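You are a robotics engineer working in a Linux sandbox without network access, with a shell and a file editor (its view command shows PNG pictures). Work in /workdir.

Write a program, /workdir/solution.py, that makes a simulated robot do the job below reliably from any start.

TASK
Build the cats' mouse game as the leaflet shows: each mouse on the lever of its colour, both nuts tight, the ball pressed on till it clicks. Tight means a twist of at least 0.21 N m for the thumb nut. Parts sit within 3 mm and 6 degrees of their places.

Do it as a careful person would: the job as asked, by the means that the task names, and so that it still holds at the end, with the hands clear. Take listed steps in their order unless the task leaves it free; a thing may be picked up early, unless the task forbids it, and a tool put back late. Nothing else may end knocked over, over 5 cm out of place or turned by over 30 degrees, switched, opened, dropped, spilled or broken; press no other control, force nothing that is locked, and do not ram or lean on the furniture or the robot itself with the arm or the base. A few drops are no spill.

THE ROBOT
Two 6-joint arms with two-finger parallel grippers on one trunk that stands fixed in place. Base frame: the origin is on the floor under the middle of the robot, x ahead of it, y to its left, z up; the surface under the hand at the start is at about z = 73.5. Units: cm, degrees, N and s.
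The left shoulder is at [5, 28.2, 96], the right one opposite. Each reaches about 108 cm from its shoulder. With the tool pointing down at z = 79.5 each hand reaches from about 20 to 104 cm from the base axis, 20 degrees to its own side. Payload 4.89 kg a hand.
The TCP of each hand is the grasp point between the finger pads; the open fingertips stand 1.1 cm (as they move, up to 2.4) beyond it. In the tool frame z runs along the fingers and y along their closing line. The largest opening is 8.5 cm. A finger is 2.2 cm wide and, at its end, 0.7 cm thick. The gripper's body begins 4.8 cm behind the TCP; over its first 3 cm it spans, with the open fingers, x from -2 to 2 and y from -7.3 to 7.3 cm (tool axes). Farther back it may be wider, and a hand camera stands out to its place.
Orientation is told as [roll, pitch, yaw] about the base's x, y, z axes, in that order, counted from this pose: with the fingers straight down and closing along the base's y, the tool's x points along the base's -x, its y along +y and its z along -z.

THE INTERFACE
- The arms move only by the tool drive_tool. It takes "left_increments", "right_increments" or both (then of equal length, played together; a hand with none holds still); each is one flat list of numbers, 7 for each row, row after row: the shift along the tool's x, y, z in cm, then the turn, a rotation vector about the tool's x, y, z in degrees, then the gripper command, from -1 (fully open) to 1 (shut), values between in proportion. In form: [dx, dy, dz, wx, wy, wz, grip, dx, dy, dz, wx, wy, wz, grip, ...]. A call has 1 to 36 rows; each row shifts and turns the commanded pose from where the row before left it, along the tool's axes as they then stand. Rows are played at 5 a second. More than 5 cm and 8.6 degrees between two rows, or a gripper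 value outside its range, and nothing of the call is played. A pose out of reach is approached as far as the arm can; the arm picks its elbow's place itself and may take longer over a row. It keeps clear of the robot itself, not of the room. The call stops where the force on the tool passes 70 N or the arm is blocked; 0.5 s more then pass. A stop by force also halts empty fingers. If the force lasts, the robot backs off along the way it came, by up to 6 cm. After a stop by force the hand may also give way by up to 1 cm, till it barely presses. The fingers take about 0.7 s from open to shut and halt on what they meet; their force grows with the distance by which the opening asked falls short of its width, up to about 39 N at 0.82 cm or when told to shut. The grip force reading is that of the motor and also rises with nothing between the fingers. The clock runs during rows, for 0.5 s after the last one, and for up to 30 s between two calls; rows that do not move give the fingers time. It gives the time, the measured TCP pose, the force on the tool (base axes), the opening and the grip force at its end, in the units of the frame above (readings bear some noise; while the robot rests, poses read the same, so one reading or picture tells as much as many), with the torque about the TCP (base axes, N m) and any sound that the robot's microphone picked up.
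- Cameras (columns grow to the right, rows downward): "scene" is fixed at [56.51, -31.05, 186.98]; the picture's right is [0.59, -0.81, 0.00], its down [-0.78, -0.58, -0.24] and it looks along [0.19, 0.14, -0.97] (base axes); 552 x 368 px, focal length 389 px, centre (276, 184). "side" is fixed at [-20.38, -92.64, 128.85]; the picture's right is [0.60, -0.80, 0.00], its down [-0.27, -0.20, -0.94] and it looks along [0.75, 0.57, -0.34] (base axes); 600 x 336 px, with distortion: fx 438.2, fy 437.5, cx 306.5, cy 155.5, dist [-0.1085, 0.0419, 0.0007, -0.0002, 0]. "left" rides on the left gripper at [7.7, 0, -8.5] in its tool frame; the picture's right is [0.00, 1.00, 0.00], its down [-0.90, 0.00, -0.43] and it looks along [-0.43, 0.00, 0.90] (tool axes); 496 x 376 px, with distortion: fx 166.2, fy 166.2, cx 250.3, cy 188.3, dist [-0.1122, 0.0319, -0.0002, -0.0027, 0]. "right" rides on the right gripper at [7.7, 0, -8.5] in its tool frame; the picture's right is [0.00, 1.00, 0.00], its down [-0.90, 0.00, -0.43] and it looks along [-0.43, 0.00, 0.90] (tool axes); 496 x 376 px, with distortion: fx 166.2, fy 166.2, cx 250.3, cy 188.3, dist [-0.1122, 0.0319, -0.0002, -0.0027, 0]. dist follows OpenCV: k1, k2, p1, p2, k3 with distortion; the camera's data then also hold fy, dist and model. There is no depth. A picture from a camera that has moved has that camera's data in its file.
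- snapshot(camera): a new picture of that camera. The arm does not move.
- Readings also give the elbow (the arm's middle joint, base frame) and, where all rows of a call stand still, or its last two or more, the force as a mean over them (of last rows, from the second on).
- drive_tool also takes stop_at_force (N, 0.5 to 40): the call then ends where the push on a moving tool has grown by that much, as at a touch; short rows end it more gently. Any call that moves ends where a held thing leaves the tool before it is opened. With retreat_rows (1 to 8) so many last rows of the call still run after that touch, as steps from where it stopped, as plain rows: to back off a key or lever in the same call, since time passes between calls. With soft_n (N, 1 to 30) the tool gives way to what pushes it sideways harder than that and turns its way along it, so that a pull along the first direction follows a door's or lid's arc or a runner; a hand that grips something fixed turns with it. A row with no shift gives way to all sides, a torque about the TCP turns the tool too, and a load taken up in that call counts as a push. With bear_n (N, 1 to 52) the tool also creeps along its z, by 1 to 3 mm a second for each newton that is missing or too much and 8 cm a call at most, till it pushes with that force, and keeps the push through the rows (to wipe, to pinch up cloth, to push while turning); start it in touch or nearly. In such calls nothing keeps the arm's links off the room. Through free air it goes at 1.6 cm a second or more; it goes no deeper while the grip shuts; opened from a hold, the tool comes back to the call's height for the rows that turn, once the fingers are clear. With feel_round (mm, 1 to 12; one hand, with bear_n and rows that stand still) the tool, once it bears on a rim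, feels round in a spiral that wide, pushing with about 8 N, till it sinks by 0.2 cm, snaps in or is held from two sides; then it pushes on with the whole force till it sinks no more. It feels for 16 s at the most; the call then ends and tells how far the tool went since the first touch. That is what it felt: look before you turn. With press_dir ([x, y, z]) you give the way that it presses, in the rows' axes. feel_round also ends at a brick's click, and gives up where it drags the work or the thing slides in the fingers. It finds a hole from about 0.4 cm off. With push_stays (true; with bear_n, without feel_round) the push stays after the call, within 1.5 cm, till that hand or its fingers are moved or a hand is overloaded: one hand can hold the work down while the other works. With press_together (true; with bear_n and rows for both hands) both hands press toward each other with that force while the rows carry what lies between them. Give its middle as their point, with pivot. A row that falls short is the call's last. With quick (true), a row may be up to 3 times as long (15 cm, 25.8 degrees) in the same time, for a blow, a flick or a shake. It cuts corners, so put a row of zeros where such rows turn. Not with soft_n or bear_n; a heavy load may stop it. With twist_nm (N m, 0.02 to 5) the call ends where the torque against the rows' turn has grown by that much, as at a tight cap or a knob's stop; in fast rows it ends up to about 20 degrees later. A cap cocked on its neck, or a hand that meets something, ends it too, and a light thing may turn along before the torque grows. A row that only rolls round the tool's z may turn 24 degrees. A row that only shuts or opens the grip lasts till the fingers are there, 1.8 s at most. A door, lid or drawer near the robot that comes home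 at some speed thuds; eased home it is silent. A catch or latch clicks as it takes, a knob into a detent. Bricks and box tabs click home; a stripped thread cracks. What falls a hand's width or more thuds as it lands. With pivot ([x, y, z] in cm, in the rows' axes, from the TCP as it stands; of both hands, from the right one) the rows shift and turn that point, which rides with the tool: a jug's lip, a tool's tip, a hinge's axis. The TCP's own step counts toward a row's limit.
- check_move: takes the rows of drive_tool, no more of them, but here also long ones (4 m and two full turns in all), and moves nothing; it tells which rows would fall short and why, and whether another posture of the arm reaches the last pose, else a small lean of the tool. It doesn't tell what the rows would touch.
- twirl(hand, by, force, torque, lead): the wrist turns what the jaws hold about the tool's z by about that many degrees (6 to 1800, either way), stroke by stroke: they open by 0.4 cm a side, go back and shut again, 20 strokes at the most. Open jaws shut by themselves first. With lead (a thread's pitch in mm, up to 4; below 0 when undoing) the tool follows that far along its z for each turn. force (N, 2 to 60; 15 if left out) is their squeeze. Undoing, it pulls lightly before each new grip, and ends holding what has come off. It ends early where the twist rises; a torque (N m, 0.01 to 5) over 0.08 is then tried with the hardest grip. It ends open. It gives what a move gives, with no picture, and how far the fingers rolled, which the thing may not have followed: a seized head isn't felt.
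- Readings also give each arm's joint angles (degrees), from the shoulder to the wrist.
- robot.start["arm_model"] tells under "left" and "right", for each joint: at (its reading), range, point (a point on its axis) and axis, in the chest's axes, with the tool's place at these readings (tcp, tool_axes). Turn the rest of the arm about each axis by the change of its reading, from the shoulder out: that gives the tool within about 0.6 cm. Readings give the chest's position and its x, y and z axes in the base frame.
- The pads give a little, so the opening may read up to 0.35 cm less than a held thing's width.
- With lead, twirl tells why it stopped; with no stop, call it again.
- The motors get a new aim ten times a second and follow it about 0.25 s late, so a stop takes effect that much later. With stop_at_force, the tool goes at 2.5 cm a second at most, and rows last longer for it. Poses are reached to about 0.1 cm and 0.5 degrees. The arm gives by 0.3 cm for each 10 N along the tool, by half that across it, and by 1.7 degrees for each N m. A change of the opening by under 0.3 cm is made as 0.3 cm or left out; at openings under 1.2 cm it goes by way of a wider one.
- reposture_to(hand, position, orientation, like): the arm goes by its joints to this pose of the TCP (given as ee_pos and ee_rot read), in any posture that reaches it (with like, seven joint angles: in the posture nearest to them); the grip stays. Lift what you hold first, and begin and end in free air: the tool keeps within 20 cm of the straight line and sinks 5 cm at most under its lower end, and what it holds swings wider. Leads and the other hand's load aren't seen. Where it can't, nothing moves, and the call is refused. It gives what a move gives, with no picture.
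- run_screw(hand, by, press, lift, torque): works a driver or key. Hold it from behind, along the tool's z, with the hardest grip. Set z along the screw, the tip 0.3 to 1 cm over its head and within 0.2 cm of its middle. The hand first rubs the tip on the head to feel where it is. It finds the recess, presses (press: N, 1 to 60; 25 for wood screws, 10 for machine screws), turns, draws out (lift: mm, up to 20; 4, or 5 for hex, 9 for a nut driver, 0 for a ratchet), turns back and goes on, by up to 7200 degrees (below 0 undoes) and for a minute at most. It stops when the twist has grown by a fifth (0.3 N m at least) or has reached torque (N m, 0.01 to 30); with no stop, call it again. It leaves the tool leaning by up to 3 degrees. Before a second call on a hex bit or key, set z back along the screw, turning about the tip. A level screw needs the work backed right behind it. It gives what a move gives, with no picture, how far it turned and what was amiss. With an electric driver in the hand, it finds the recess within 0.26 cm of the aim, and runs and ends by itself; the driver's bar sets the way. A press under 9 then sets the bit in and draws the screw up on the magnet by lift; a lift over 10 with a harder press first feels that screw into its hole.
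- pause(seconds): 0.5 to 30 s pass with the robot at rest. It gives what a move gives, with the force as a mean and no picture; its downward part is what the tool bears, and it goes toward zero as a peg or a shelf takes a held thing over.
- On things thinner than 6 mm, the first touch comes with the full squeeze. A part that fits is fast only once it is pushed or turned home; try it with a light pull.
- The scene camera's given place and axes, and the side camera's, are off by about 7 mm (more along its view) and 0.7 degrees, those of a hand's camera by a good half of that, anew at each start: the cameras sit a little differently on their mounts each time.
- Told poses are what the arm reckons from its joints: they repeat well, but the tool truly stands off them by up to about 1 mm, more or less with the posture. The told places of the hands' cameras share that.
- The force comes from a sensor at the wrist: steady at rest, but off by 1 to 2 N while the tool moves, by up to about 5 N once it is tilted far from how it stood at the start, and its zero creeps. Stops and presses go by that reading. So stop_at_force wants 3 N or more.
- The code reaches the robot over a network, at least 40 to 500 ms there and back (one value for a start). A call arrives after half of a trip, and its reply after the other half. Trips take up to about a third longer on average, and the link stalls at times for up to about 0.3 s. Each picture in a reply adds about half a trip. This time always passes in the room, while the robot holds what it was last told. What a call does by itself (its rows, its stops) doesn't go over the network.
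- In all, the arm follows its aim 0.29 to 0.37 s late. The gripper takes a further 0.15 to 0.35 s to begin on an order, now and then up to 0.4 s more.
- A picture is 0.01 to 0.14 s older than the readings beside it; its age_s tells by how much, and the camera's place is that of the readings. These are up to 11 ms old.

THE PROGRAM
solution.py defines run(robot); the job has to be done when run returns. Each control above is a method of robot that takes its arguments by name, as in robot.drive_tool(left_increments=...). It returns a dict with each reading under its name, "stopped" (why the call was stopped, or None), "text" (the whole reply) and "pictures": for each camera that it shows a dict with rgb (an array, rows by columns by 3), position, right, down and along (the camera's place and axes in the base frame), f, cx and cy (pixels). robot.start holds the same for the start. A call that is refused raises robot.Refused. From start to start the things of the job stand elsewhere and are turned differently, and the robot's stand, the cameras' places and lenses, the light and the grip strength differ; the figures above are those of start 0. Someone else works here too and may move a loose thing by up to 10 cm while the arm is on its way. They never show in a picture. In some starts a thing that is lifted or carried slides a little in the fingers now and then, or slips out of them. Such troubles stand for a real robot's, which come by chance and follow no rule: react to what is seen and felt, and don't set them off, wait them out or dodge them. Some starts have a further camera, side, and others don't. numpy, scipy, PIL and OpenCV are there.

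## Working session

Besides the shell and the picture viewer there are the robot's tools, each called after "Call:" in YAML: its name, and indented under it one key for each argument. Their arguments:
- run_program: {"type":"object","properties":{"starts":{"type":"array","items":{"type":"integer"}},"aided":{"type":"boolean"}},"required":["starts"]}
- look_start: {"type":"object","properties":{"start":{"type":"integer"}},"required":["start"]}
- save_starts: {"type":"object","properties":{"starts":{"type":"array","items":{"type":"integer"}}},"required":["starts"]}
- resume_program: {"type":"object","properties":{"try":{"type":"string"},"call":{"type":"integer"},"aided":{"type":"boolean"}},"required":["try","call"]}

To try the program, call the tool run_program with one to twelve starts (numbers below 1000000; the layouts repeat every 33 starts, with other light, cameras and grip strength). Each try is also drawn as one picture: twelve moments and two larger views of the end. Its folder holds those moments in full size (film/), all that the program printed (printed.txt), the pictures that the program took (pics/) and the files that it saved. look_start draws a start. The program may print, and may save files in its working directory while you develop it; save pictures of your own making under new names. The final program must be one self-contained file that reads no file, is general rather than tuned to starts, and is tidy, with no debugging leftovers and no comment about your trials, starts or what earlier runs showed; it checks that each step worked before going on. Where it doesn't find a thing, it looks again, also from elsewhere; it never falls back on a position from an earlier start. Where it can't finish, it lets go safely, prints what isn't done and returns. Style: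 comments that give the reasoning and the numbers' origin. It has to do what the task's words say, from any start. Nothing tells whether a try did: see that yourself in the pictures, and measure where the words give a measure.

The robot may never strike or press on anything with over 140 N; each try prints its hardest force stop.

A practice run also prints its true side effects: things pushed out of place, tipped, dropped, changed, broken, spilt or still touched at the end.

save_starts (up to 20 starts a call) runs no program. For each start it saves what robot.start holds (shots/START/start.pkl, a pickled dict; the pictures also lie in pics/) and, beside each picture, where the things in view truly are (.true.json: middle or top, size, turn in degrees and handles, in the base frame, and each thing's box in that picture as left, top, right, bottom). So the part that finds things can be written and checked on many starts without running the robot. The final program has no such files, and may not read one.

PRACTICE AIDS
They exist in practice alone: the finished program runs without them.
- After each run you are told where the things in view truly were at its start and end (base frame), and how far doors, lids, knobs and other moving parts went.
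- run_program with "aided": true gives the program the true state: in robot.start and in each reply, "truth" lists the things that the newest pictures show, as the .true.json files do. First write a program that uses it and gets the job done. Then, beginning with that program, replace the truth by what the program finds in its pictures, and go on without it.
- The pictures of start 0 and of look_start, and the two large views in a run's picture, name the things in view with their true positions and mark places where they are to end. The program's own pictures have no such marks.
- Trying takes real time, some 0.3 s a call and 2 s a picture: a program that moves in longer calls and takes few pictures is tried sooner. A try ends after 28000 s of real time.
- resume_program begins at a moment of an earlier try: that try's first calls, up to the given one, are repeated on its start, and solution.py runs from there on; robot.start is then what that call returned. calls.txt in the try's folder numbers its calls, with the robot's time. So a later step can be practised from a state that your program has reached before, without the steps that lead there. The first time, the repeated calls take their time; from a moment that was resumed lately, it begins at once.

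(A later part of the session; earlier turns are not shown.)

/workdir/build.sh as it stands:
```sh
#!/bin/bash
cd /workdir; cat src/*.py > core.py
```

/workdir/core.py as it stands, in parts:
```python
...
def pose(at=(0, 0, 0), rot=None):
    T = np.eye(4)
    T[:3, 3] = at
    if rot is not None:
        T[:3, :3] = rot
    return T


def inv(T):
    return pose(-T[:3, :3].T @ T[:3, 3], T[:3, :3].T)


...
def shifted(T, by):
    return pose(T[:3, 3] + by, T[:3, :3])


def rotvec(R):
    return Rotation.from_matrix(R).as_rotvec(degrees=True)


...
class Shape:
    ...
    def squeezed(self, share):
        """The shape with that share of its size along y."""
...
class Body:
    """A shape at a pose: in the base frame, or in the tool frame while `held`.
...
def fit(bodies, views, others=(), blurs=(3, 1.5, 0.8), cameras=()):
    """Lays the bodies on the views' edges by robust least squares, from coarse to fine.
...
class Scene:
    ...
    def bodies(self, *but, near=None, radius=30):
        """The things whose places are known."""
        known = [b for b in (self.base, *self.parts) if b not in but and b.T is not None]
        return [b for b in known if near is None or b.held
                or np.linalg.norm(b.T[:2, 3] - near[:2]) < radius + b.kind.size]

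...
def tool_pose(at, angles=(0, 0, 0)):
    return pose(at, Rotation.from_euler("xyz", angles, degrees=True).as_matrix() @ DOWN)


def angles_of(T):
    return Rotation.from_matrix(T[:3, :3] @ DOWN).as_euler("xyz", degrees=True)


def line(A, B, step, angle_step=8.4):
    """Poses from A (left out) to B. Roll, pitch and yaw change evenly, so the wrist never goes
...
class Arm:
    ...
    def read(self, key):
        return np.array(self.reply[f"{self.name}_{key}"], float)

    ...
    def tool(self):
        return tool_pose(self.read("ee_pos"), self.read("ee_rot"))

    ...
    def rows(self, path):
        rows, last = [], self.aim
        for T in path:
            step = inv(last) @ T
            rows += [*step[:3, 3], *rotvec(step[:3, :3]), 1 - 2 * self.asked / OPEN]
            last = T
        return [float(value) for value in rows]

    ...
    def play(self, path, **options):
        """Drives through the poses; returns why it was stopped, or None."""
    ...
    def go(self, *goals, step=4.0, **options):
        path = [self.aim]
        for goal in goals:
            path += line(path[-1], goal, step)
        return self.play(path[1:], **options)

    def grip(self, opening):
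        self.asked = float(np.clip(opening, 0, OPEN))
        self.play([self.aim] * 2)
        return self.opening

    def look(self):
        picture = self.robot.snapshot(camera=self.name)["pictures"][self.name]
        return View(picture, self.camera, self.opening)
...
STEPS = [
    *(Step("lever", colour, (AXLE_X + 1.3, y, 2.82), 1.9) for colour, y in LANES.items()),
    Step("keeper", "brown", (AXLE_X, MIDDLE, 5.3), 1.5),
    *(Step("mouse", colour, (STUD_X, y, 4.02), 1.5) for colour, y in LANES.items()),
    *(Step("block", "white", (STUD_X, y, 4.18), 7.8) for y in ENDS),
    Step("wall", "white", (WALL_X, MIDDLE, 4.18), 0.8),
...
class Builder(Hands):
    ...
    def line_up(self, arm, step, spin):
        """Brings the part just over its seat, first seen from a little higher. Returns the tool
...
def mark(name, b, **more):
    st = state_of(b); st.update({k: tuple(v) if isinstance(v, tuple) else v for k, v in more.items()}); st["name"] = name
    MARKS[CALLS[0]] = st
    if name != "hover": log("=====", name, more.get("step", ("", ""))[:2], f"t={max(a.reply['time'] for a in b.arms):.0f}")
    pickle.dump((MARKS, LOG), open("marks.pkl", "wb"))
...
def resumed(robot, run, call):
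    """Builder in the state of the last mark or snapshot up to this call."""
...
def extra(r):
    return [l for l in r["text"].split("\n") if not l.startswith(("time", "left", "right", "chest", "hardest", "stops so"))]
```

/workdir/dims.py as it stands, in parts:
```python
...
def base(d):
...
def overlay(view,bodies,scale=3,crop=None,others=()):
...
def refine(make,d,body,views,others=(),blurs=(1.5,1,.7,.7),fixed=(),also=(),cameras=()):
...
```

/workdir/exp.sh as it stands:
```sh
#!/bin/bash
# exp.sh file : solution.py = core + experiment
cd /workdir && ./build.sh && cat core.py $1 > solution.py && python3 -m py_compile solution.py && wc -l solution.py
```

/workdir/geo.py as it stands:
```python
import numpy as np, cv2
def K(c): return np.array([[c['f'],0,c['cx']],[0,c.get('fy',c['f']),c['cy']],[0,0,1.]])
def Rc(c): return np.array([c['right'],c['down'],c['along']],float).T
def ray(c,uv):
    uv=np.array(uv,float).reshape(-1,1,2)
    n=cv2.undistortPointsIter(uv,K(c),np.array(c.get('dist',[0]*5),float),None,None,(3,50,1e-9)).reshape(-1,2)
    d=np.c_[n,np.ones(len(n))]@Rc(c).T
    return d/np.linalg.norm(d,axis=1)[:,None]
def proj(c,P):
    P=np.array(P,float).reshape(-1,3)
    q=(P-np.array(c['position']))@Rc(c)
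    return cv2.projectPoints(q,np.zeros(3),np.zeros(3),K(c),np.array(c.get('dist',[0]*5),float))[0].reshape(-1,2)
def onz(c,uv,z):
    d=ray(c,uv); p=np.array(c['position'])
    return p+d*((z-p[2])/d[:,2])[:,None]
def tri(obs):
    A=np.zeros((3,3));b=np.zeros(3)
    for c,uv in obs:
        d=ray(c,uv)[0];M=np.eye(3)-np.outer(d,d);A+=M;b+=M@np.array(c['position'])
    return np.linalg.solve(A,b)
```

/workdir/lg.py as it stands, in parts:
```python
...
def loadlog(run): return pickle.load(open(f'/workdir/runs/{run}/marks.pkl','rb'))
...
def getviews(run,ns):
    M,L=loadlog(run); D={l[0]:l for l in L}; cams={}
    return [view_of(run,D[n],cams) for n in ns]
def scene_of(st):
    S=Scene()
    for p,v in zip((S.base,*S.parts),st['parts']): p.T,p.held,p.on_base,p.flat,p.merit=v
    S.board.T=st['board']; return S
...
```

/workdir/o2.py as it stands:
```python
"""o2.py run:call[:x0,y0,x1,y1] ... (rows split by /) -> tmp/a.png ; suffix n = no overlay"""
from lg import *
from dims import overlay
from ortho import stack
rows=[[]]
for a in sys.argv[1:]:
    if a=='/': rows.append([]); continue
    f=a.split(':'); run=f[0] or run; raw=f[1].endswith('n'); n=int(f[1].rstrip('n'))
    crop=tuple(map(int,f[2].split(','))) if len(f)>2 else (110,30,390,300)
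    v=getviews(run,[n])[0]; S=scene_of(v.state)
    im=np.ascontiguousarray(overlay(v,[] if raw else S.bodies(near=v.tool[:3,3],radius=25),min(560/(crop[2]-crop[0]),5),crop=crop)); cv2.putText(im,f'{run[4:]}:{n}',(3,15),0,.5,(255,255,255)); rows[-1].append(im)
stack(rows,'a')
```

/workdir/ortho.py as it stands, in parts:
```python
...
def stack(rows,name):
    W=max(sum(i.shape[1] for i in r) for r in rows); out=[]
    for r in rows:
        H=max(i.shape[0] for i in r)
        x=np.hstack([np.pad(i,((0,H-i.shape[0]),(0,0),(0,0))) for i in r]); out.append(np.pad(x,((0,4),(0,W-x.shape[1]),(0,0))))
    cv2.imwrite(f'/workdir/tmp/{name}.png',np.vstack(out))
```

Call:
resume_program:
  try: "017_start4"
  call: 59
  aided: true

```text
start 4: the program ran to its end; ended at 177 s after 18 calls; force stops 0; side effects: mg ball is still touched; picture: runs/018_start4/film.png
truly, at the start (base frame, cm): beech base middle [88.7, 2.0, 83.8], turned -90.0 degrees; red lever middle [91.0, 33.8, 75.7], turned -90.0 degrees; red mouse middle [78.2, -22.3, 76.6], turned -90.0 degrees; yellow lever middle [91.0, 26.3, 75.7], turned -90.0 degrees; yellow mouse middle [81.0, 46.1, 76.6], turned -17.0 degrees; green lever middle [91.0, -22.3, 75.7], turned -90.0 degrees; green mouse middle [71.3, -40.3, 76.6], turned -119.0 degrees; blue lever middle [91.0, -29.8, 75.7], turned -90.0 degrees; blue mouse middle [75.5, 46.6, 76.6], turned 126.0 degrees; keeper bar middle [88.0, 41.5, 75.0], turned 0.0 degrees; back wall middle [90.0, -34.7, 77.1], turned -3.0 degrees; side block middle [61.4, -12.9, 74.7], turned -165.0 degrees; side block middle [74.4, 19.8, 77.1], turned 0.0 degrees; cheese lid middle [72.1, 1.4, 75.0], turned -90.0 degrees; beige sisal drum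 middle [65.1, 36.8, 76.1], turned -158.0 degrees; teal sisal drum middle [67.9, -24.6, 76.4], turned 94.0 degrees
truly, at the end (base frame, cm): beech base middle [88.7, 2.0, 83.8], turned -90.0 degrees; red lever middle [91.0, 33.8, 75.7], turned -90.0 degrees; red mouse middle [78.2, -22.3, 76.6], turned -90.0 degrees; yellow lever middle [91.0, 26.3, 75.7], turned -90.0 degrees; yellow mouse middle [81.0, 46.1, 76.6], turned -17.0 degrees; green lever middle [91.0, -22.3, 75.7], turned -90.0 degrees; green mouse middle [71.3, -40.3, 76.6], turned -119.0 degrees; blue lever middle [91.0, -29.8, 75.7], turned -90.0 degrees; blue mouse middle [75.5, 46.6, 76.6], turned 126.0 degrees; keeper bar middle [88.0, 41.5, 75.0], turned 0.0 degrees; back wall middle [90.0, -34.7, 77.1], turned -3.0 degrees; side block middle [61.4, -12.9, 74.7], turned -165.0 degrees; side block middle [74.9, 19.3, 77.1], turned -4.0 degrees; cheese lid middle [72.1, 1.4, 75.0], turned -90.0 degrees; beige sisal drum middle [65.1, 36.8, 76.1], turned -158.0 degrees; teal sisal drum middle [67.9, -24.6, 76.4], turned 94.0 degrees
(np.float64(0.8974217547574028), np.float64(87.07486337214614))
stopped in row 25 (left hand): the arm was blocked (forearm on something outside); the commanded pose is now the measured one
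touch [ 86.67 -12.04  96.79] [-0.2  0.5 15.2] [-0.4  0.   1.6] [-0.03 -0.02  0.  ] 2.52 ['stopped in row 6 (right hand): the force on the tool changed by as much as was a']
0 [ 86.67 -12.04  96.79] [-0.2  0.4 15.2] [-0.1 -0.1  4.3] [ 0.   -0.01  0.  ] 2.52 []
1 [ 86.66 -12.04  96.78] [-0.2  0.3 15.2] [0.  0.1 7.9] [-0.04  0.02  0.  ] 2.52 []
2 [ 86.66 -12.04  96.78] [-0.1  0.2 15.2] [-0.2 -0.2 11.4] [0.   0.01 0.  ] 2.52 []
3 [ 86.69 -12.02  96.76] [-0.2  0.1 15.2] [-0.1  0.1 14.9] [-0.05 -0.03  0.01] 2.52 []
4 [ 86.69 -12.02  96.75] [-0.2  0.1 15.2] [-0.7 -0.3 18.3] [-0.02  0.    0.01] 2.52 []
5 [ 86.7  -12.01  96.75] [-0.2  0.  15.2] [-0.9 -0.2 21.7] [-0.06  0.03  0.01] 2.52 []
6 [ 86.71 -12.01  96.75] [-0.2 -0.1 15.2] [-1.2 -0.4 24.7] [-0.05  0.05  0.  ] 2.52 []
7 [ 86.71 -12.01  96.75] [-0.2 -0.3 15.2] [-0.3  0.6 28. ] [0.01 0.01 0.  ] 2.52 []
8 [ 86.72 -12.    96.75] [-0.3 -0.3 15.2] [-1.9 -0.5 31.6] [-0.05  0.08  0.  ] 2.52 []
```

```bash
cd /workdir; python3 lg.py 018_start4 60 80 0 | cut -c1-200 | head -8; python3 o2.py 018_start4:61n:0,0,496,376 018_start4:63n:150,50,350,250 018_start4:77n:150,50,350,250
```

```text
60 drive l 25 [-15.55 -26.82  49.78  85.03 -27.77 -30.17] {} t156.5 [89.85 -5.83 94.07] [-85.    0.   44.5] w 0.0 F [1.6 0.7 3.3]  
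61 snap left
62 drive r 7 [-0.01  0.    2.   -0.    0.    0.  ] {'stop_at_force': 4} t159.2 [ 86.67 -12.04  96.79] [-0.2  0.5 15.2] w 2.52 F [-0.4  0.   1.6]  
63 snap left
64 drive r 3 [-0.   0.   0.2  0.   0.   0. ] {} t161.5 [ 86.67 -12.04  96.79] [-0.2  0.4 15.2] w 2.52 F [-0.1 -0.1  4.3]  
65 drive r 3 [-0.   0.   0.2  0.   0.   0. ] {} t163.1 [ 86.66 -12.04  96.78] [-0.2  0.3 15.2] w 2.52 F [0.  0.1 7.9]  
66 snap left
67 drive r 3 [-0.   0.   0.2  0.   0.   0. ] {} t165.3 [ 86.66 -12.04  96.78] [-0.1  0.2 15.2] w 2.52 F [-0.2 -0.2 11.4]  
```

View /workdir/tmp/a.png

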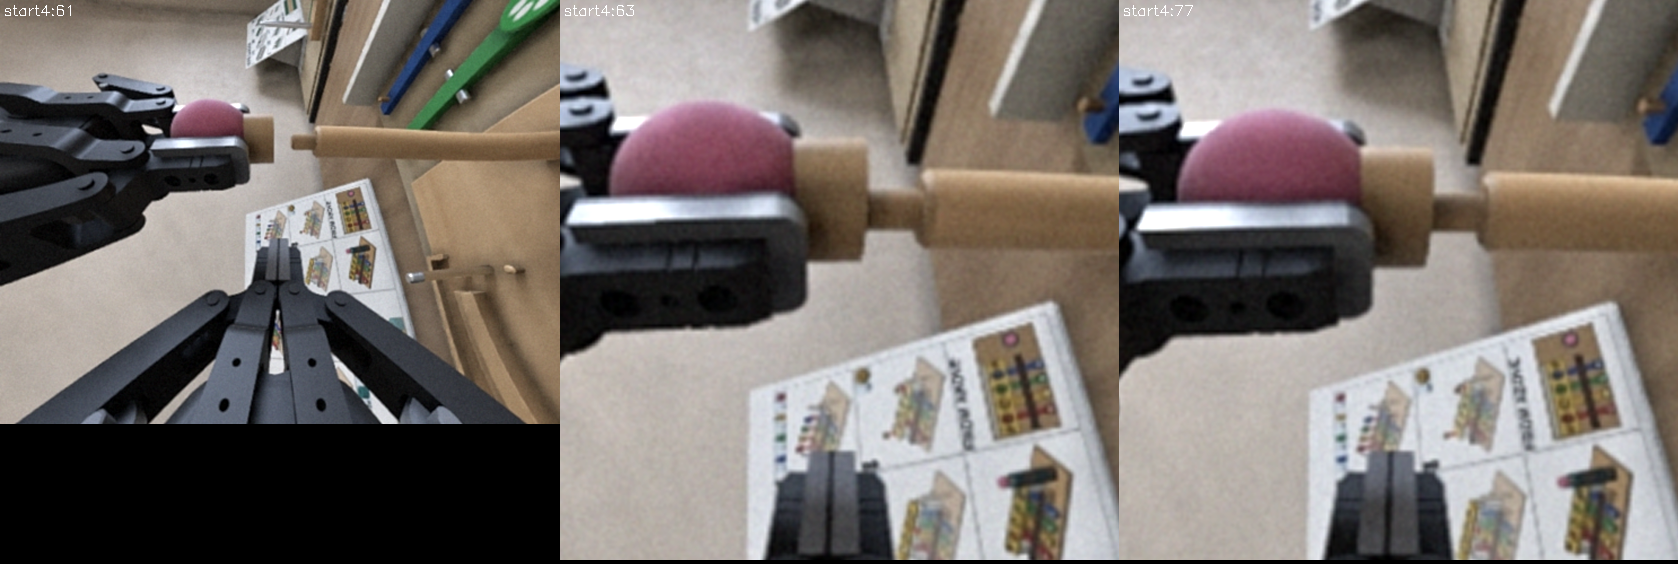

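```bash
cd /workdir; cat > exp/ball3.py <<'EOF'
@guarded
def run(robot):
    b,st=resumed(robot,'017_start4',59)
    L,a=b.arms
    H=tool_pose((86.76,-12.01,97.2),(0,0,15))
    a.aim=tool_pose((86.76,-12.01,97.69),(0,0.2,15))
    def say(n): print(n,a.tool[:3,3]-H[:3,3],angles_of(a.tool),a.read("ft_force"),[x[:80] for x in extra(a.reply) if 'changed by' not in x])
    for dx,dy in [(0,0),(.1,0),(.2,0),(.3,0),(.3,.12),(.2,.12),(.1,.12),(0,.12),(0,-.12),(.1,-.12),(.2,-.12),(.3,-.12),(.2,.24),(.1,.24),(-.1,0)]:
        T=shifted(H,(dx,dy,0))
        a.go(shifted(a.aim,.6*Z),shifted(T,.5*Z),T)
        a.go(shifted(T,-1.2*Z),step=.2,stop_at_force=4); say((dx,dy))
        if a.tool[2,3]<96.5: break
    else: return
    mark('in',b)
    for force in 10, 20, 30, 40, 48:
        a.play([a.aim] * 5, bear_n=force); say(force)
        if 'click' in a.reply['text']: print(a.reply['text'][-400:]); break
    a.look()
    a.go(shifted(a.aim, 0.8 * Z), step=0.1, stop_at_force=4); say('pull')
EOF
./exp.sh exp/ball3.py
```

```text
1903 solution.py
```

Call:
resume_program:
  try: "017_start4"
  call: 59

```text
start 4: the program ran to its end; ended at 206 s after 30 calls; force stops 0; side effects: mg ball is still touched; picture: runs/019_start4/film.png
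truly, at the start (base frame, cm): beech base middle [88.7, 2.0, 83.8], turned -90.0 degrees; red lever middle [91.0, 33.8, 75.7], turned -90.0 degrees; red mouse middle [78.2, -22.3, 76.6], turned -90.0 degrees; yellow lever middle [91.0, 26.3, 75.7], turned -90.0 degrees; yellow mouse middle [81.0, 46.1, 76.6], turned -17.0 degrees; green lever middle [91.0, -22.3, 75.7], turned -90.0 degrees; green mouse middle [71.3, -40.3, 76.6], turned -119.0 degrees; blue lever middle [91.0, -29.8, 75.7], turned -90.0 degrees; blue mouse middle [75.5, 46.6, 76.6], turned 126.0 degrees; keeper bar middle [88.0, 41.5, 75.0], turned 0.0 degrees; back wall middle [90.0, -34.7, 77.1], turned -3.0 degrees; side block middle [61.4, -12.9, 74.7], turned -165.0 degrees; side block middle [74.4, 19.8, 77.1], turned 0.0 degrees; cheese lid middle [72.1, 1.4, 75.0], turned -90.0 degrees; beige sisal drum middle [65.1, 36.8, 76.1], turned -158.0 degrees; teal sisal drum middle [67.9, -24.6, 76.4], turned 94.0 degrees
truly, at the end (base frame, cm): beech base middle [88.7, 2.0, 83.8], turned -90.0 degrees; red lever middle [91.0, 33.8, 75.7], turned -90.0 degrees; red mouse middle [78.2, -22.3, 76.6], turned -90.0 degrees; yellow lever middle [91.0, 26.3, 75.7], turned -90.0 degrees; yellow mouse middle [81.0, 46.1, 76.6], turned -17.0 degrees; green lever middle [91.0, -22.3, 75.7], turned -90.0 degrees; green mouse middle [71.3, -40.3, 76.6], turned -119.0 degrees; blue lever middle [91.0, -29.8, 75.7], turned -90.0 degrees; blue mouse middle [75.5, 46.6, 76.6], turned 126.0 degrees; keeper bar middle [88.0, 41.5, 75.0], turned 0.0 degrees; back wall middle [90.0, -34.7, 77.1], turned -3.0 degrees; side block middle [61.4, -12.9, 74.7], turned -165.0 degrees; side block middle [74.4,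 19.8, 77.1], turned 0.0 degrees; cheese lid middle [72.1, 1.4, 75.0], turned -90.0 degrees; beige sisal drum middle [65.1, 36.8, 76.1], turned -158.0 degrees; teal sisal drum middle [67.9, -24.6, 76.4], turned 94.0 degrees
(0, 0) [-0.02  0.01 -0.44] [-0.2  0.5 15.2] [0.  0.3 0.5] []
(0.1, 0) [ 0.03  0.   -0.44] [ 0.2  0.  14.7] [0.3 0.1 0.3] []
(0.2, 0) [ 0.21 -0.04 -0.4 ] [-0.3 -0.3 15.2] [0.2 0.  1.1] []
(0.3, 0) [ 0.26  0.06 -0.43] [ 0.2  0.  15.2] [ 0.1 -0.3  0.6] []
(0.3, 0.12) [ 0.34  0.14 -0.42] [ 0.2  0.  14.7] [ 0.  -0.8  0.9] []
(0.2, 0.12) [ 0.17  0.11 -0.41] [-0.3 -0.3 15.2] [ 0.5 -0.3  0.9] []
(0.1, 0.12) [ 0.17  0.11 -0.41] [-0.1  0.4 14.7] [ 0.3 -0.1  1. ] []
(0, 0.12) [ 0.01  0.12 -0.41] [ 0.2 -0.1 15.2] [-0.5  0.2  1.4] []
(0, -0.12) [ 0.   -0.15 -0.41] [ 0.2 -0.1 15.2] [ 0.4 -0.5  1.2] []
(0.1, -0.12) [ 0.03 -0.07 -0.42] [-0.5  0.1 14.7] [ 0.  -0.3  1.2] []
(0.2, -0.12) [ 0.22 -0.2  -0.42] [ 0.2 -0.1 15.2] [0.1 0.  1.3] []
(0.3, -0.12) [ 0.3  -0.1  -0.41] [-0.1  0.2 14.7] [0.3 0.1 1. ] []
(0.2, 0.24) [ 0.19  0.23 -0.43] [ 0.1 -0.3 15.2] [ 0.1 -0.3  1.4] []
(0.1, 0.24) [ 0.09  0.29 -0.42] [-0.1  0.1 15.2] [-0.2  0.   0.4] []
(-0.1, 0) [-0.06 -0.02 -0.44] [-0.1  0.1 14.7] [0.7 0.  0.9] []
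```

```bash
cd /workdir; grep -h "drag" runs/016_*/log.txt; cat > exp/ball4.py <<'EOF'
@guarded
def run(robot):
    b,st=resumed(robot,'017_start4',59)
    L,a=b.arms
    H=tool_pose((86.76,-12.01,96.78),(0,0,15))
    a.aim=tool_pose((86.76,-12.01,97.69),(0,0.2,15))
    def say(n): print(n,a.tool[:3,3]-H[:3,3],angles_of(a.tool),a.read("ft_force"),[x[:80] for x in extra(a.reply) if 'changed by' not in x])
    def to(*ps,n=1):
        path=[]; last=a.aim
        for p in ps: T=shifted(H,p); path+=line(last,T,.08); last=T
        a.reply=b.robot.drive_tool(right_increments=a.rows(path+[last]*n)); a.aim=last
    to((-.1,0,0.0)); say('over')
    to((-.1,0,-.25)); say('touch')
    for k,y in enumerate((0,.06,-.06,.12,-.12,.18,-.18)):
        x=.45 if k%2==0 else -.25
        to((a.aim[0,3]-H[0,3],y,-.25),(x,y,-.25)); say(y)
        if a.tool[2,3]<96.65: break
    a.look()
    to((.12,0,-.25)); say('mid')
    a.aim=a.tool
    for force in 10, 25, 40, 50:
        a.play([a.aim] * 5, bear_n=force); say(force)
        if 'click' in a.reply['text']: print(a.reply['text'][-400:]); break
    a.look()
    a.go(shifted(a.aim, 0.8 * Z), step=0.1, stop_at_force=4); say('pull')
EOF
./exp.sh exp/ball4.py
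```

```text
[87]    drag None [ 0.7 -0.8 -1.7]
[128]    drag None [-0.6  0.1 -2.7]
[130]    drag None [ 0.4 -0.5 -4.2]
[98]    drag None [ 0.8  0.5 -2.9]
1909 solution.py
```

Call:
resume_program:
  try: "017_start4"
  call: 59

```text
start 4: the program ran to its end; ended at 194 s after 17 calls; force stops 0; side effects: mg ball is still touched; picture: runs/020_start4/film.png
truly, at the start (base frame, cm): beech base middle [88.7, 2.0, 83.8], turned -90.0 degrees; red lever middle [91.0, 33.8, 75.7], turned -90.0 degrees; red mouse middle [78.2, -22.3, 76.6], turned -90.0 degrees; yellow lever middle [91.0, 26.3, 75.7], turned -90.0 degrees; yellow mouse middle [81.0, 46.1, 76.6], turned -17.0 degrees; green lever middle [91.0, -22.3, 75.7], turned -90.0 degrees; green mouse middle [71.3, -40.3, 76.6], turned -119.0 degrees; blue lever middle [91.0, -29.8, 75.7], turned -90.0 degrees; blue mouse middle [75.5, 46.6, 76.6], turned 126.0 degrees; keeper bar middle [88.0, 41.5, 75.0], turned 0.0 degrees; back wall middle [90.0, -34.7, 77.1], turned -3.0 degrees; side block middle [61.4, -12.9, 74.7], turned -165.0 degrees; side block middle [74.4, 19.8, 77.1], turned 0.0 degrees; cheese lid middle [72.1, 1.4, 75.0], turned -90.0 degrees; beige sisal drum middle [65.1, 36.8, 76.1], turned -158.0 degrees; teal sisal drum middle [67.9, -24.6, 76.4], turned 94.0 degrees
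truly, at the end (base frame, cm): beech base middle [88.7, 2.0, 83.8], turned -90.0 degrees; red lever middle [91.0, 33.8, 75.7], turned -90.0 degrees; red mouse middle [78.2, -22.3, 76.6], turned -90.0 degrees; yellow lever middle [91.0, 26.3, 75.7], turned -90.0 degrees; yellow mouse middle [81.0, 46.1, 76.6], turned -17.0 degrees; green lever middle [91.0, -22.3, 75.7], turned -90.0 degrees; green mouse middle [71.3, -40.3, 76.6], turned -119.0 degrees; blue lever middle [91.0, -29.8, 75.7], turned -90.0 degrees; blue mouse middle [75.5, 46.6, 76.6], turned 126.0 degrees; keeper bar middle [88.0, 41.5, 75.0], turned 0.0 degrees; back wall middle [90.0, -34.7, 77.1], turned -3.0 degrees; side block middle [61.4, -12.9, 74.7], turned -165.0 degrees; side block middle [74.4, 19.8, 77.1], turned 0.0 degrees; cheese lid middle [72.1, 1.4, 75.0], turned -90.0 degrees; beige sisal drum middle [65.1, 36.8, 76.1], turned -158.0 degrees; teal sisal drum middle [67.9, -24.6, 76.4], turned 94.0 degrees
over [-0.15  0.01  0.01] [-0.2  0.4 15.2] [0.9 0.3 2.7] []
touch [-0.16  0.    0.01] [-0.2  0.2 15.2] [0.7 0.2 6.4] []
0 [ 0.17  0.04 -0.01] [ 0.   0.9 15.2] [-7.5  0.1  7.9] []
0.06 [-0.11  0.01 -0.04] [-0.3 -0.5 15.2] [5.5 1.1 5.7] []
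-0.06 [ 0.15  0.03 -0.03] [ 0.   0.6 15.2] [-6.9  0.7  8.1] []
0.12 [-0.21  0.03 -0.01] [-0.4 -0.3 15.1] [ 3.  -1.3  6.9] []
-0.12 [ 0.25 -0.09  0.  ] [ 0.   0.2 15.3] [-3.2  0.7  6.9] []
0.18 [-0.19  0.12 -0.01] [-0.3 -0.2 15.2] [ 2.9 -0.2  6.7] []
-0.18 [ 0.27 -0.15  0.  ] [ 0.   0.2 15.3] [-3.1  1.   6.6] []
mid [ 0.19 -0.1   0.  ] [-0.4 -0.1 15.2] [ 2.4 -1.4  6.1] []
10 [ 0.17 -0.09  0.  ] [-0.3 -0.2 15.2] [ 1.9 -1.   9.7] []
25 [ 0.15 -0.09  0.  ] [-0.3 -0.5 15.2] [ 0.5 -2.  24.4] []
40 [ 0.15 -0.08 -0.01] [-0.3 -0.8 15.2] [ 1.1 -1.8 40. ] []
50 [ 0.4  -0.42 -0.38] [-0.7 -1.1 15.1] [ 5.1 -8.9 45.2] []
pull [ 0.36 -0.38 -0.42] [-0.5 -0.8 15.2] [0.  0.5 1.6] []
```

```bash
cd /workdir; cat > exp/ball5.py <<'EOF'
@guarded
def run(robot):
    b,st=resumed(robot,'017_start4',54)
    L,a=b.arms
    a.reply=robot.start; a.aim=a.tool
    def say(n): print(n,a.tool[:3,3],angles_of(a.tool),a.read("ft_force"),a.opening,a.read('gripper_force'),[x[:80] for x in extra(a.reply) if 'changed by' not in x])
    a.grip(4.3); say('pre')
    a.grip(3.75); say('grip'); b.width=a.opening
    home=b.line_up(a,STEPS[-1],st['spin']); say('hover'); print(home[:3,3])
    a.go(shifted(home,-.3*Z),step=.2,stop_at_force=3); say('touch'); a.look()
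    a.go(shifted(home,-.3*Z),step=.2,stop_at_force=4); say('touch'); a.look()
    top=a.aim
    a.grip(5.5); a.look()
    a.go(shifted(top,4.5*Z)); a.look()
    a.grip(0); mark('shut',b)
    a.go(top,step=.4,stop_at_force=4); say('top'); a.look()
    for force in 10, 20, 30, 40, 48:
        a.play([a.aim] * 5, bear_n=force); say(force); a.look()
        if 'click' in a.reply['text']: print(a.reply['text'][-400:]); break
    a.go(shifted(top,5*Z)); a.grip(8); a.look()
EOF
./exp.sh exp/ball5.py
```

```text
1904 solution.py
```

Call:
resume_program:
  try: "017_start4"
  call: 53

```text
start 4: the program ran to its end; ended at 184 s after 31 calls; force stops 0; side effects: none; picture: runs/021_start4/film.png
truly, at the start (base frame, cm): beech base middle [88.7, 2.0, 83.8], turned -90.0 degrees; red lever middle [91.0, 33.8, 75.7], turned -90.0 degrees; red mouse middle [78.2, -22.3, 76.6], turned -90.0 degrees; yellow lever middle [91.0, 26.3, 75.7], turned -90.0 degrees; yellow mouse middle [81.0, 46.1, 76.6], turned -17.0 degrees; green lever middle [91.0, -22.3, 75.7], turned -90.0 degrees; green mouse middle [71.3, -40.3, 76.6], turned -119.0 degrees; blue lever middle [91.0, -29.8, 75.7], turned -90.0 degrees; blue mouse middle [75.5, 46.6, 76.6], turned 126.0 degrees; keeper bar middle [88.0, 41.5, 75.0], turned 0.0 degrees; back wall middle [90.0, -34.7, 77.1], turned -3.0 degrees; side block middle [61.4, -12.9, 74.7], turned -165.0 degrees; side block middle [74.4, 19.8, 77.1], turned 0.0 degrees; cheese lid middle [72.1, 1.4, 75.0], turned -90.0 degrees; beige sisal drum middle [65.1, 36.8, 76.1], turned -158.0 degrees; teal sisal drum middle [67.9, -24.6, 76.4], turned 94.0 degrees
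truly, at the end (base frame, cm): beech base middle [88.7, 2.0, 83.8], turned -90.0 degrees; red lever middle [91.0, 33.8, 75.7], turned -90.0 degrees; red mouse middle [78.2, -22.3, 76.6], turned -90.0 degrees; yellow lever middle [91.0, 26.3, 75.7], turned -90.0 degrees; yellow mouse middle [81.0, 46.1, 76.6], turned -17.0 degrees; green lever middle [91.0, -22.3, 75.7], turned -90.0 degrees; green mouse middle [71.3, -40.3, 76.6], turned -119.0 degrees; blue lever middle [91.0, -29.8, 75.7], turned -90.0 degrees; blue mouse middle [75.5, 46.6, 76.6], turned 126.0 degrees; keeper bar middle [88.0, 41.5, 75.0], turned 0.0 degrees; back wall middle [90.0, -34.7, 77.1], turned -3.0 degrees; side block middle [61.4, -12.9, 74.7], turned -165.0 degrees; side block middle [74.4, 19.8, 77.1], turned 0.0 degrees; cheese lid middle [72.1, 1.4, 75.0], turned -90.0 degrees; beige sisal drum middle [65.1, 36.8, 76.1], turned -158.0 degrees; teal sisal drum middle [67.9, -24.6, 76.4], turned 94.0 degrees
pre [ 72.21 -16.47  77.88] [ 0.1  0.1 14.7] [0.2 0.  0.5] 4.32 0.1 []
grip [ 72.21 -16.47  77.88] [ 0.1  0.1 14.7] [ 0.1 -0.2  0.6] 3.76 0.4 []
hover [ 86.86 -12.02  97.49] [ 0.1  0.5 14.6] [0.2 0.3 0.4] 3.76 0.6 []
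[ 86.86 -12.02  95.47]
touch [ 86.85 -12.01  95.12] [ 0.1  0.5 14.6] [0.7 0.2 0.8] 3.72 0.4 []
touch [ 86.86 -12.    95.12] [ 0.1  0.5 14.6] [0.3 0.2 0.5] 3.76 0.3 []
top [ 86.8  -12.05  99.39] [ 0.1  0.5 14.6] [-0.1 -0.4  1.4] 0.0 28.6 []
10 [ 86.79 -12.03  99.37] [-0.   0.3 14.6] [-0.2 -1.2 10.8] 0.0 28.5 []
20 [ 86.77 -12.04  99.25] [-0.1  0.1 14.6] [-2.4 -2.2 18.5] 0.0 28.7 ['heard: snap']
30 [ 86.76 -12.04  99.25] [-0.1 -0.2 14.6] [-2.8 -2.5 29.8] 0.0 29.1 []
40 [ 86.75 -12.04  99.25] [-0.1 -0.4 14.6] [-3.2 -2.6 40.3] 0.0 28.7 []
48 [ 86.74 -12.04  99.24] [-0.1 -0.7 14.6] [-4.2 -3.  48.7] 0.0 28.4 []
```

```bash
cd /workdir; cat runs/021_start4/log.txt | cut -c1-220; ls runs/021_start4/views; python3 - <<'EOF'
from lg import *
M,L=loadlog('021_start4')
for l in L:
    if 'snap' in l[3].get('text','') or any('heard' in k for k in l[3]): print(l[0],{k:v for k,v in l[3].items() if 'heard' in k or 'sound' in k})
EOF
C=170,100,330,260; python3 o2.py 021_start4:60:$C :63n:$C :67n:$C / :69n:$C :72n:$C :85:$C
```

```text
[58]    line up [ 0.05  0.   -1.53] [-0.1   0.63 -0.24] held [ 0.06  0.03 -0.08] [ 0.13 -0.43 -0.  ] base 0.08 [-0.23 -0.07 -0.07] sup [0.68 0.65]
[60]    line up [ 0.13  0.01 -0.01] [-0.03  0.18 -0.25] held [ 0.06  0.03 -0.09] [ 0.15 -0.46 -0.01] base 0.05 [-0.17  0.14 -0.08] sup [0.72 0.64]
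[70] ===== shut ('', '') t=164
58.png
60.png
63.png
65.png
67.png
69.png
72.png
74.png
76.png
78.png
80.png
82.png
85.png
75 {'heard': 'snap'}
```

View /workdir/tmp/a.png

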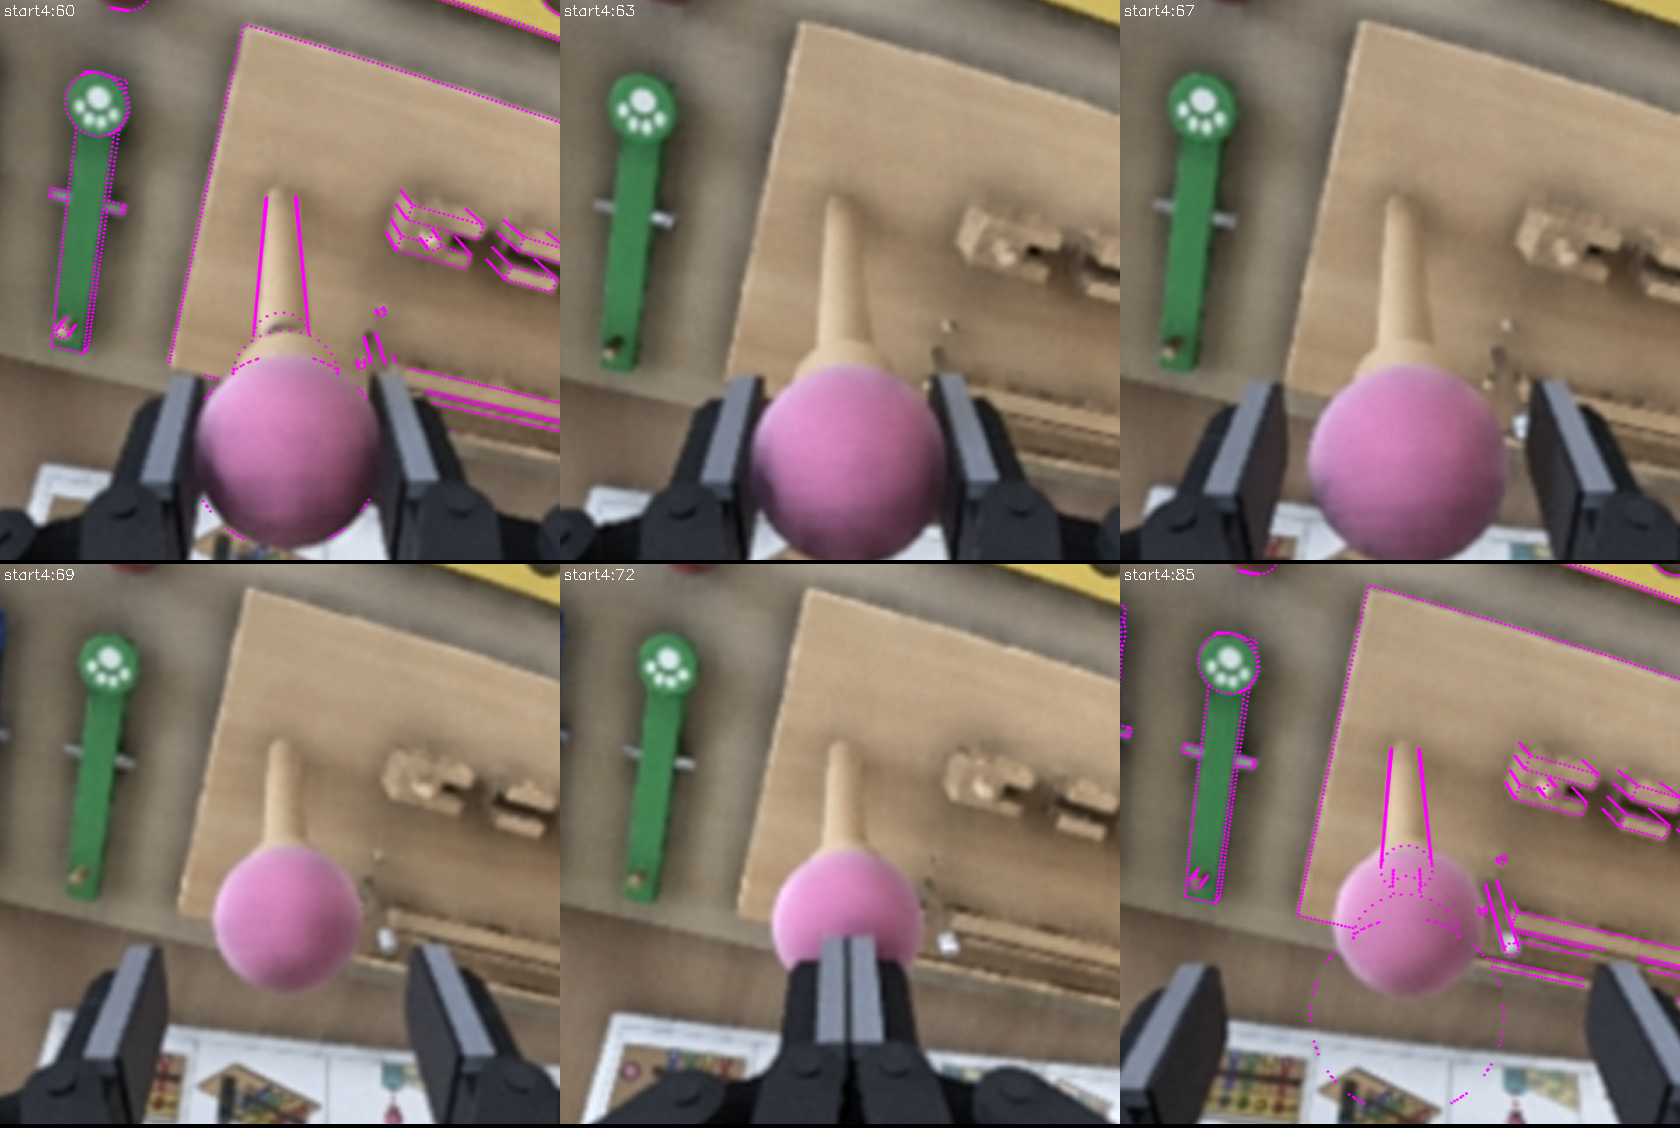

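```bash
cd /workdir; cat dims.py; cat b5.py | head -30; python3 - <<'EOF'
from lg import *
vs=getviews('017_start4',[46,48,51])
S=scene_of(vs[-1].state); p=[p for p in S.parts if p.sort=='ball'][0]
b=Body(p.shape,p.T,(.5,.5,.5,1,1,1)); fit([b],vs,S.bodies(p),(2,1,.6)); print(p.T[:3,3],b.T[:3,3],b.support,b.doubt)
EOF
ls runs/016_start0/views | sort -n | head -30 | tr '\n' ' '; grep -h "ball" runs/016_*/log.txt | head
```

```text
from core import *
def upright(x,y,z=0): return pose((x,y,z))
def base(d):
    s=Shape()
    s.box((-d['px'],d['px']),(-d['py'],d['py']),(0,d['pz']),foot=0.3)
    c=d['mid']
    spans=[(c+k*5-d['bw'],c+k*5+d['bw']) for k in(-1,0,1)]+[(c+d['e0'],c+d['e1']),(c-d['e1'],c-d['e0'])]
    for y in spans:
        for x in((d['bx']-d['bo'],d['bx']-d['bi']),(d['bx']+d['bi'],d['bx']+d['bo'])): s.box(x,y,(1.2,d['bz']),foot=0)
    for k in(-1,1):
        s.lathe([(d['kr'],4.4),(d['kr'],d['kz'])],upright(d['bx'],c+k*d['ky']),foot=0)
        s.lathe([(d['sr'],1.2),(d['sr'],d['sz'])],upright(d['sx'],c+k*d['sy']),foot=0)
        s.lathe([(d['tr'],d['sz']),(d['tr'],d['tz'])],upright(d['sx'],c+k*d['sy']),foot=0)
        for j in(-1,1): s.lathe([(d['dr'],1.2),(d['dr'],d['dz'])],upright(d['sx']+j*d['dx'],c+k*d['sy']),foot=0)
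        s.box((d['w1'],d['w2']),sorted((c+k*d['wy0'],c+k*d['wy1'])),(1.2,d['wz']),foot=0)
    s.box((d['r0'],d['r1']),(c-d['ry'],c+d['ry']),(1.2,d['rz']),foot=0)
    s.box((d['w0'],d['w1']),(c-d['wy'],c+d['wy']),(1.2,d['wz']),foot=0)
    s.box((d['w2'],d['w3']),(c-d['wy1'],c+d['wy1']),(1.2,d['wz']),foot=0)
    s.lathe([(d['Pr'],1.2),(d['Pr'],d['Pz'])],upright(d['Px'],d['Py']),foot=0)
    s.lathe([(d['Qr'],d['Pz']),(d['Qr'],d['Qz'])],upright(d['Px'],d['Py']),foot=0)
    return s
D={}
D['base']=dict(px=10,py=18,pz=1.2,mid=4.4,bw=1.4,e0=8.6,e1=12.5,bx=-3,bo=1.2,bi=.45,bz=4.4,kr=.4,kz=6.0,ky=11.2,sr=.3,sz=8,tr=.4,tz=9.5,sx=4.5,sy=11.2,dr=.25,dz=2.2,dx=1.8,
 w0=7.1,w1=7.6,w2=9.5,w3=10,wy=9.5,wy0=12.6,wy1=13.1,wz=2.2,r0=5.4,r1=6.6,ry=9.5,rz=2.7,Pr=.7,Pz=17.5,Px=-2,Py=-14,Qr=.4,Qz=18.8)
def lid(d):
    s=Shape().box((-d['x'],d['x']),(-d['y'],d['y']),(0,d['z']),foot=.3)
    for y in(-7.5,-2.5,2.5,7.5): s.hole((0,y*d['pitch']/5,d['z']),d['R'])
    for y in(-1,1): s.hole((0,y*d['hy'],d['z']),d['r'])
    return s
D['lid']=dict(x=2.8,y=12.8,z=1.2,R=1.8,r=.5,hy=11.2,pitch=5)
def overlay(view,bodies,scale=3,crop=None,others=()):
    im=cv2.resize(view.rgb[:,:,::-1],None,fx=scale,fy=scale,interpolation=cv2.INTER_CUBIC)
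    im=np.ascontiguousarray(np.clip(im*(215./np.percentile(view.rgb,98)),0,255).astype(np.uint8)); allp=[]
    for b in bodies:
        rows=outline(b,view,[*bodies,*others]); uv=view.project(apply(b.pose_in(view),rows[:,:3])); allp.append(uv)
        for p in (uv+.5)*scale-.5: cv2.circle(im,(int(p[0]*16),int(p[1]*16)),12,(255,0,255),-1,cv2.LINE_AA,4)
    if crop is None: return im
    if isinstance(crop,int):
        a=np.vstack(allp)
        if not len(a): return im[:10,:10]
        crop=(*np.maximum(a.min(0)-crop,0),*(a.max(0)+crop))
    x0,y0,x1,y1=[int(v*scale) for v in crop]; return im[y0:y1,x0:x1]
def refine(make,d,body,views,others=(),blurs=(1.5,1,.7,.7),fixed=(),also=(),cameras=()):
    for blur in blurs:
        body.shape=make(d); fit([body,*also],views,others,(blur,),cameras)
        names=[k for k in d if k not in fixed]; s0=body.shape
        # index rows through the weight-free copies
        Js=[];rs=[];ws=[]
        alt=[]
        for k in names:
            e=dict(d);e[k]+=1e-5; s=make(e)
            if s.edges.shape!=s0.edges.shape or s.skin.shape!=s0.skin.shape: e[k]-=2e-5; s=make(e); sg=-1
            else: sg=1
            alt.append(sg*np.r_[s.edges[:,:3]-s0.edges[:,:3],s.skin[:,:3]-s0.skin[:,:3]]/1e-5)
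        alt=np.array(alt)
        from scipy.spatial import cKDTree
        tree=cKDTree(np.r_[s0.edges[:,:3],s0.skin[:,:3]])
        for v in views:
            rows=outline(body,v,[*also,*others])
            if len(rows)<4: continue
            t=Trace(body,v,rows,np.ceil(2*blur+1)); gap,w,pts,slope=t.residuals(blur); T=body.pose_in(v)
            idx=tree.query(rows[:,:3])[1]
            J=np.einsum('kni,ni->nk',alt[:,idx],slope@T[:3,:3])
            Js.append(np.c_[J,slope,np.radians(np.cross(pts-T[:3,3],slope))]);rs.append(gap);ws.append(w)
        J=np.vstack(Js);r=np.concatenate(rs);w=np.concatenate(ws)
        N=(J.T*w)@J+np.diag(np.r_[np.full(len(names),1/.3**2),body.slack**-2.]); x=np.linalg.solve(N,(J.T*w)@r); sd=np.sqrt(np.diag(np.linalg.inv(N)))
        for k,dx in zip(names,x): d[k]+=1.3*dx
    body.shape=make(d)
    print(' '.join(f'{k}={d[k]:.2f}'+('?' if s>.03 else '') for k,s in zip(names,sd)),'| rms',round(np.sqrt(np.average(r*r,weights=w)),2),'sup',round(body.support,2),np.round(body.T[:3,3],2),round(heading(body.T),2),round(angle(body.T[:3,2],Z),1))
def lever(d):
    s=Shape().box((d['x0'],d['x1']),(-d['y'],d['y']),(0,d['z']),foot=.3)
    s.lathe([(d['R'],d['z']),(d['R'],d['pz'])],upright(d['px'],0))
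    s.lathe([(d['r'],d['z']),(d['r'],d['gz'])],upright(d['gx'],0),own=False,foot=0)
    s.lathe([(d['ar'],-d['al']),(d['ar'],d['al'])],pose((d['ax'],0,d['az']),turn(X,90)),own=False)
    return s
D['lever']=dict(x0=-8,x1=8.3,y=.9,z=1.2,R=1.5,pz=1.7,px=-6.8,r=.3,gz=2.7,gx=6.7,ar=.3,al=2.1,ax=-1,az=.6)
def block(d):
    s=Shape().box((-d['x'],d['x']),(-d['y'],d['y']),(0,d['z']),foot=.3)
    s.hole((0,0,d['z']),d['R'])
    for x in(-1,1): s.hole((x*d['hx'],0,d['z']),d['r'])
    return s
D['block']=dict(x=2.8,y=1.2,z=5.5,R=.45,r=.35,hx=1.8)
def wall(d): return Shape().box((-d['x'],d['x']),(-d['y'],d['y']),(0,d['z']),foot=.3)
D['wall']=dict(x=.8,y=12.5,z=5.5)
def keeper(d):
    s=Shape().box((-d['x'],d['x']),(-d['y'],d['y']),(0,d['z']),foot=.3)
    for y in(-1,1): s.hole((0,y*d['hy'],d['z']),d['r'])
    return s
D['keeper']=dict(x=1.2,y=12.5,z=1.2,r=.45,hy=11.3)
def drum(d): return Shape().lathe([(d['R'],0),(d['R'],d['z'])],foot=.3).hole((0,0,d['z']),d['r'])
D['drum']=dict(R=2.6,z=4,r=.85); D['nut']=dict(R=1.3,z=1.0,r=.4)
def pads(d):
    s=Shape()
    for k in(-1,1): s.box((d['x0'],d['x1']),sorted((k*d['y0']+d['c'],k*d['y1']+d['c'])),(d['z0'],d['z1']),foot=0)
    return s
D['pads']=dict(x0=-1.1,x1=1.1,y0=4.25,y1=5.0,z0=-2.3,z1=1.06,c=0)
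def mouse(d):
    s=Shape().lathe([(d['r0'],0),(d['r1'],1.2),(d['r2'],2.2),(d['r3'],2.8),(d['r4'],3.4),(d['r5'],3.9),(d['r6'],4.3),(.2,d['z'])],foot=.3)
    return s
D['mouse']=dict(r0=1.28,r1=1.3,r2=1.3,r3=1.2,r4=1.0,r5=.75,r6=.45,z=4.55)
def ball(d):
    a=np.radians(np.linspace(-42,90,13))
    s=Shape().lathe(np.c_[d['R']*np.cos(a),d['R']*np.sin(a)],foot=0)
    return s.lathe([(d['r'],-d['l']),(d['r'],-1.4)],own=False)
D['ball']=dict(R=1.98,r=1.35,l=3.0)
from lg import *
import time
for run,col,T,ns,h in pickle.load(open('tmp/mice.pkl','rb')):
    V=getviews(run,[*ns,h]); out=[]
    for sel in (V[:2],V[:-1],*[[v] for v in V[:-1]]):
        b=Body(KINDS['mouse'].shape,T); t=time.time(); e=heading(facing(b,sel))-heading(T); k=b.score.argmax(); far=np.roll(b.score,-k)[30:-30].max()
        out.append(f'{wrap(e):5.0f} ({b.score.max():.2f}/{far:.2f})')
    v=V[-1]; S=scene_of(v.state); p=[p for p in S.parts if p.held][0]
    p0=[q for q in scene_of(V[-2].state).parts if q.name==p.name][0]
    b=Body(p.shape,p.T,(.06,.02,.06,.3,.6,.3),True); fit([b],[v]); b.T=b.T@pose(rot=turn(Z,heading(T)-heading(p0.T)))
    e=rotvec((inv(b.T)@facing(b,[v]))[:3,:3])[2]; k=b.score.argmax(); far=np.roll(b.score,-k)[30:-30].max()
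    print(run[4:],col.ljust(6),*out,f'| held {e:.0f} ({b.score.max():.2f}/{far:.2f})',round(time.time()-t,2))
[ 72.16 -16.48  77.22] [ 72.16 -16.46  77.16] 0.8096460463857423 [0.02 0.02 0.03 0.53 0.5  1.  ]
3.png 5.png 7.png 9.png 11.png 13.png 15.png 18.png 20.png 22.png 24.png 26.png 28.png 30.png 32.png 34.png 36.png 39.png 41.png 43.png 46.png 48.png 51.png 54.png 64.png 66.png 69.png 78.png 80.png 83.png [66] take pink ball left angles [ -2.34 -45.   -19.65] shift [ 0.01  0.01 -0.  ] 0.0deg merit 0.76
[51] take pink ball right angles [-0.01 -0.09 15.  ] shift [-0.01  0.02 -0.  ] 0.1deg merit 0.93
[571] ===== step ('ball', 'pink') t=1619
[576] plan pink ball [ 81.83 -48.29  75.9 ] merit 0.78 lean 0 flat True 0.0
[579] take pink ball right angles [  0.06  -0.06 -15.  ] shift [ 0.01  0.01 -0.01] 0.1deg merit 0.95
[605] SETBACK the pink ball does not sit in its place
[615] plan pink ball [ 78.51 -12.69  94.85] merit 0.80 lean 23 flat False None
[618] take pink ball right angles [ -0.68  23.9  -45.57] shift [ 0.02 -0.   -0.07] 0.8deg merit 0.87
[625] SETBACK the pink ball is caught
[695] SETBACK the pink ball was not found
```

```bash
cd /workdir; cat > b6.py <<'EOF'
from lg import *
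from dims import *
from ortho import stack
vs=getviews('017_start4',[46,48,51])
S=scene_of(vs[-1].state); p=[p for p in S.parts if p.sort=='ball'][0]
d=dict(R=1.99,r=1.32,l=2.84); b=Body(p.shape,p.T,(.5,.5,.5,1,1,1)); refine(ball,d,b,vs,S.bodies(p))
row=[overlay(v,[b],5,crop=14) for v in vs]
vs=getviews('021_start4',[67,69,85]); S=scene_of(vs[-1].state)
d=dict(R=1.99,r=1.32,l=2.84); b=Body(p.shape,S.base.T@pose(STEPS[-1].at),(.5,.5,.5,1,1,1)); refine(ball,d,b,vs[:2],[S.base]); print((inv(S.base.T)@b.T)[:3,3])
row+=[overlay(v,[b],5,crop=14) for v in vs]
vs=getviews('021_start4',[58,60,63]); S=scene_of(vs[0].state); p=[p for p in S.parts if p.sort=='ball'][0]
r2=[]
for v in vs:
    b=Body(p.shape.squeezed(.94),p.T,(.5,.1,.5,1,5,1),True); fit([b],[v],[],(4,2,1,.6)); print(p.T[:3,3],b.T[:3,3],rotvec(b.T[:3,:3]@p.T[:3,:3].T),b.support,b.doubt)
    r2.append(overlay(v,[b],6,crop=14))
stack([row,r2],'a')
EOF
python3 b6.py
```

```text
R=1.96 r=1.34? l=2.75? | rms 0.39 sup 0.84 [ 72.14 -16.46  77.23] 0.0 1.3
R=2.00 r=1.28? l=2.88? | rms 0.37 sup 0.84 [ 86.83 -12.    94.81] -0.09 2.0
[ -1.84 -13.9   20.41]
[0.05 0.   0.78] [0.14 0.04 0.64] [ 1.11 -1.93 -0.07] 0.7042527192602708 [0.03 0.01 0.04 0.58 0.82 0.99]
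[0.05 0.   0.78] [0.15 0.04 0.62] [ 0.65 -1.3  -0.16] 0.6929308930084843 [0.03 0.01 0.04 0.59 0.79 0.99]
[0.05 0.   0.78] [0.23 0.04 0.1 ] [ 0.79 -1.12 -0.11] 0.706334391041939 [0.03 0.01 0.04 0.56 0.8  0.98]
```

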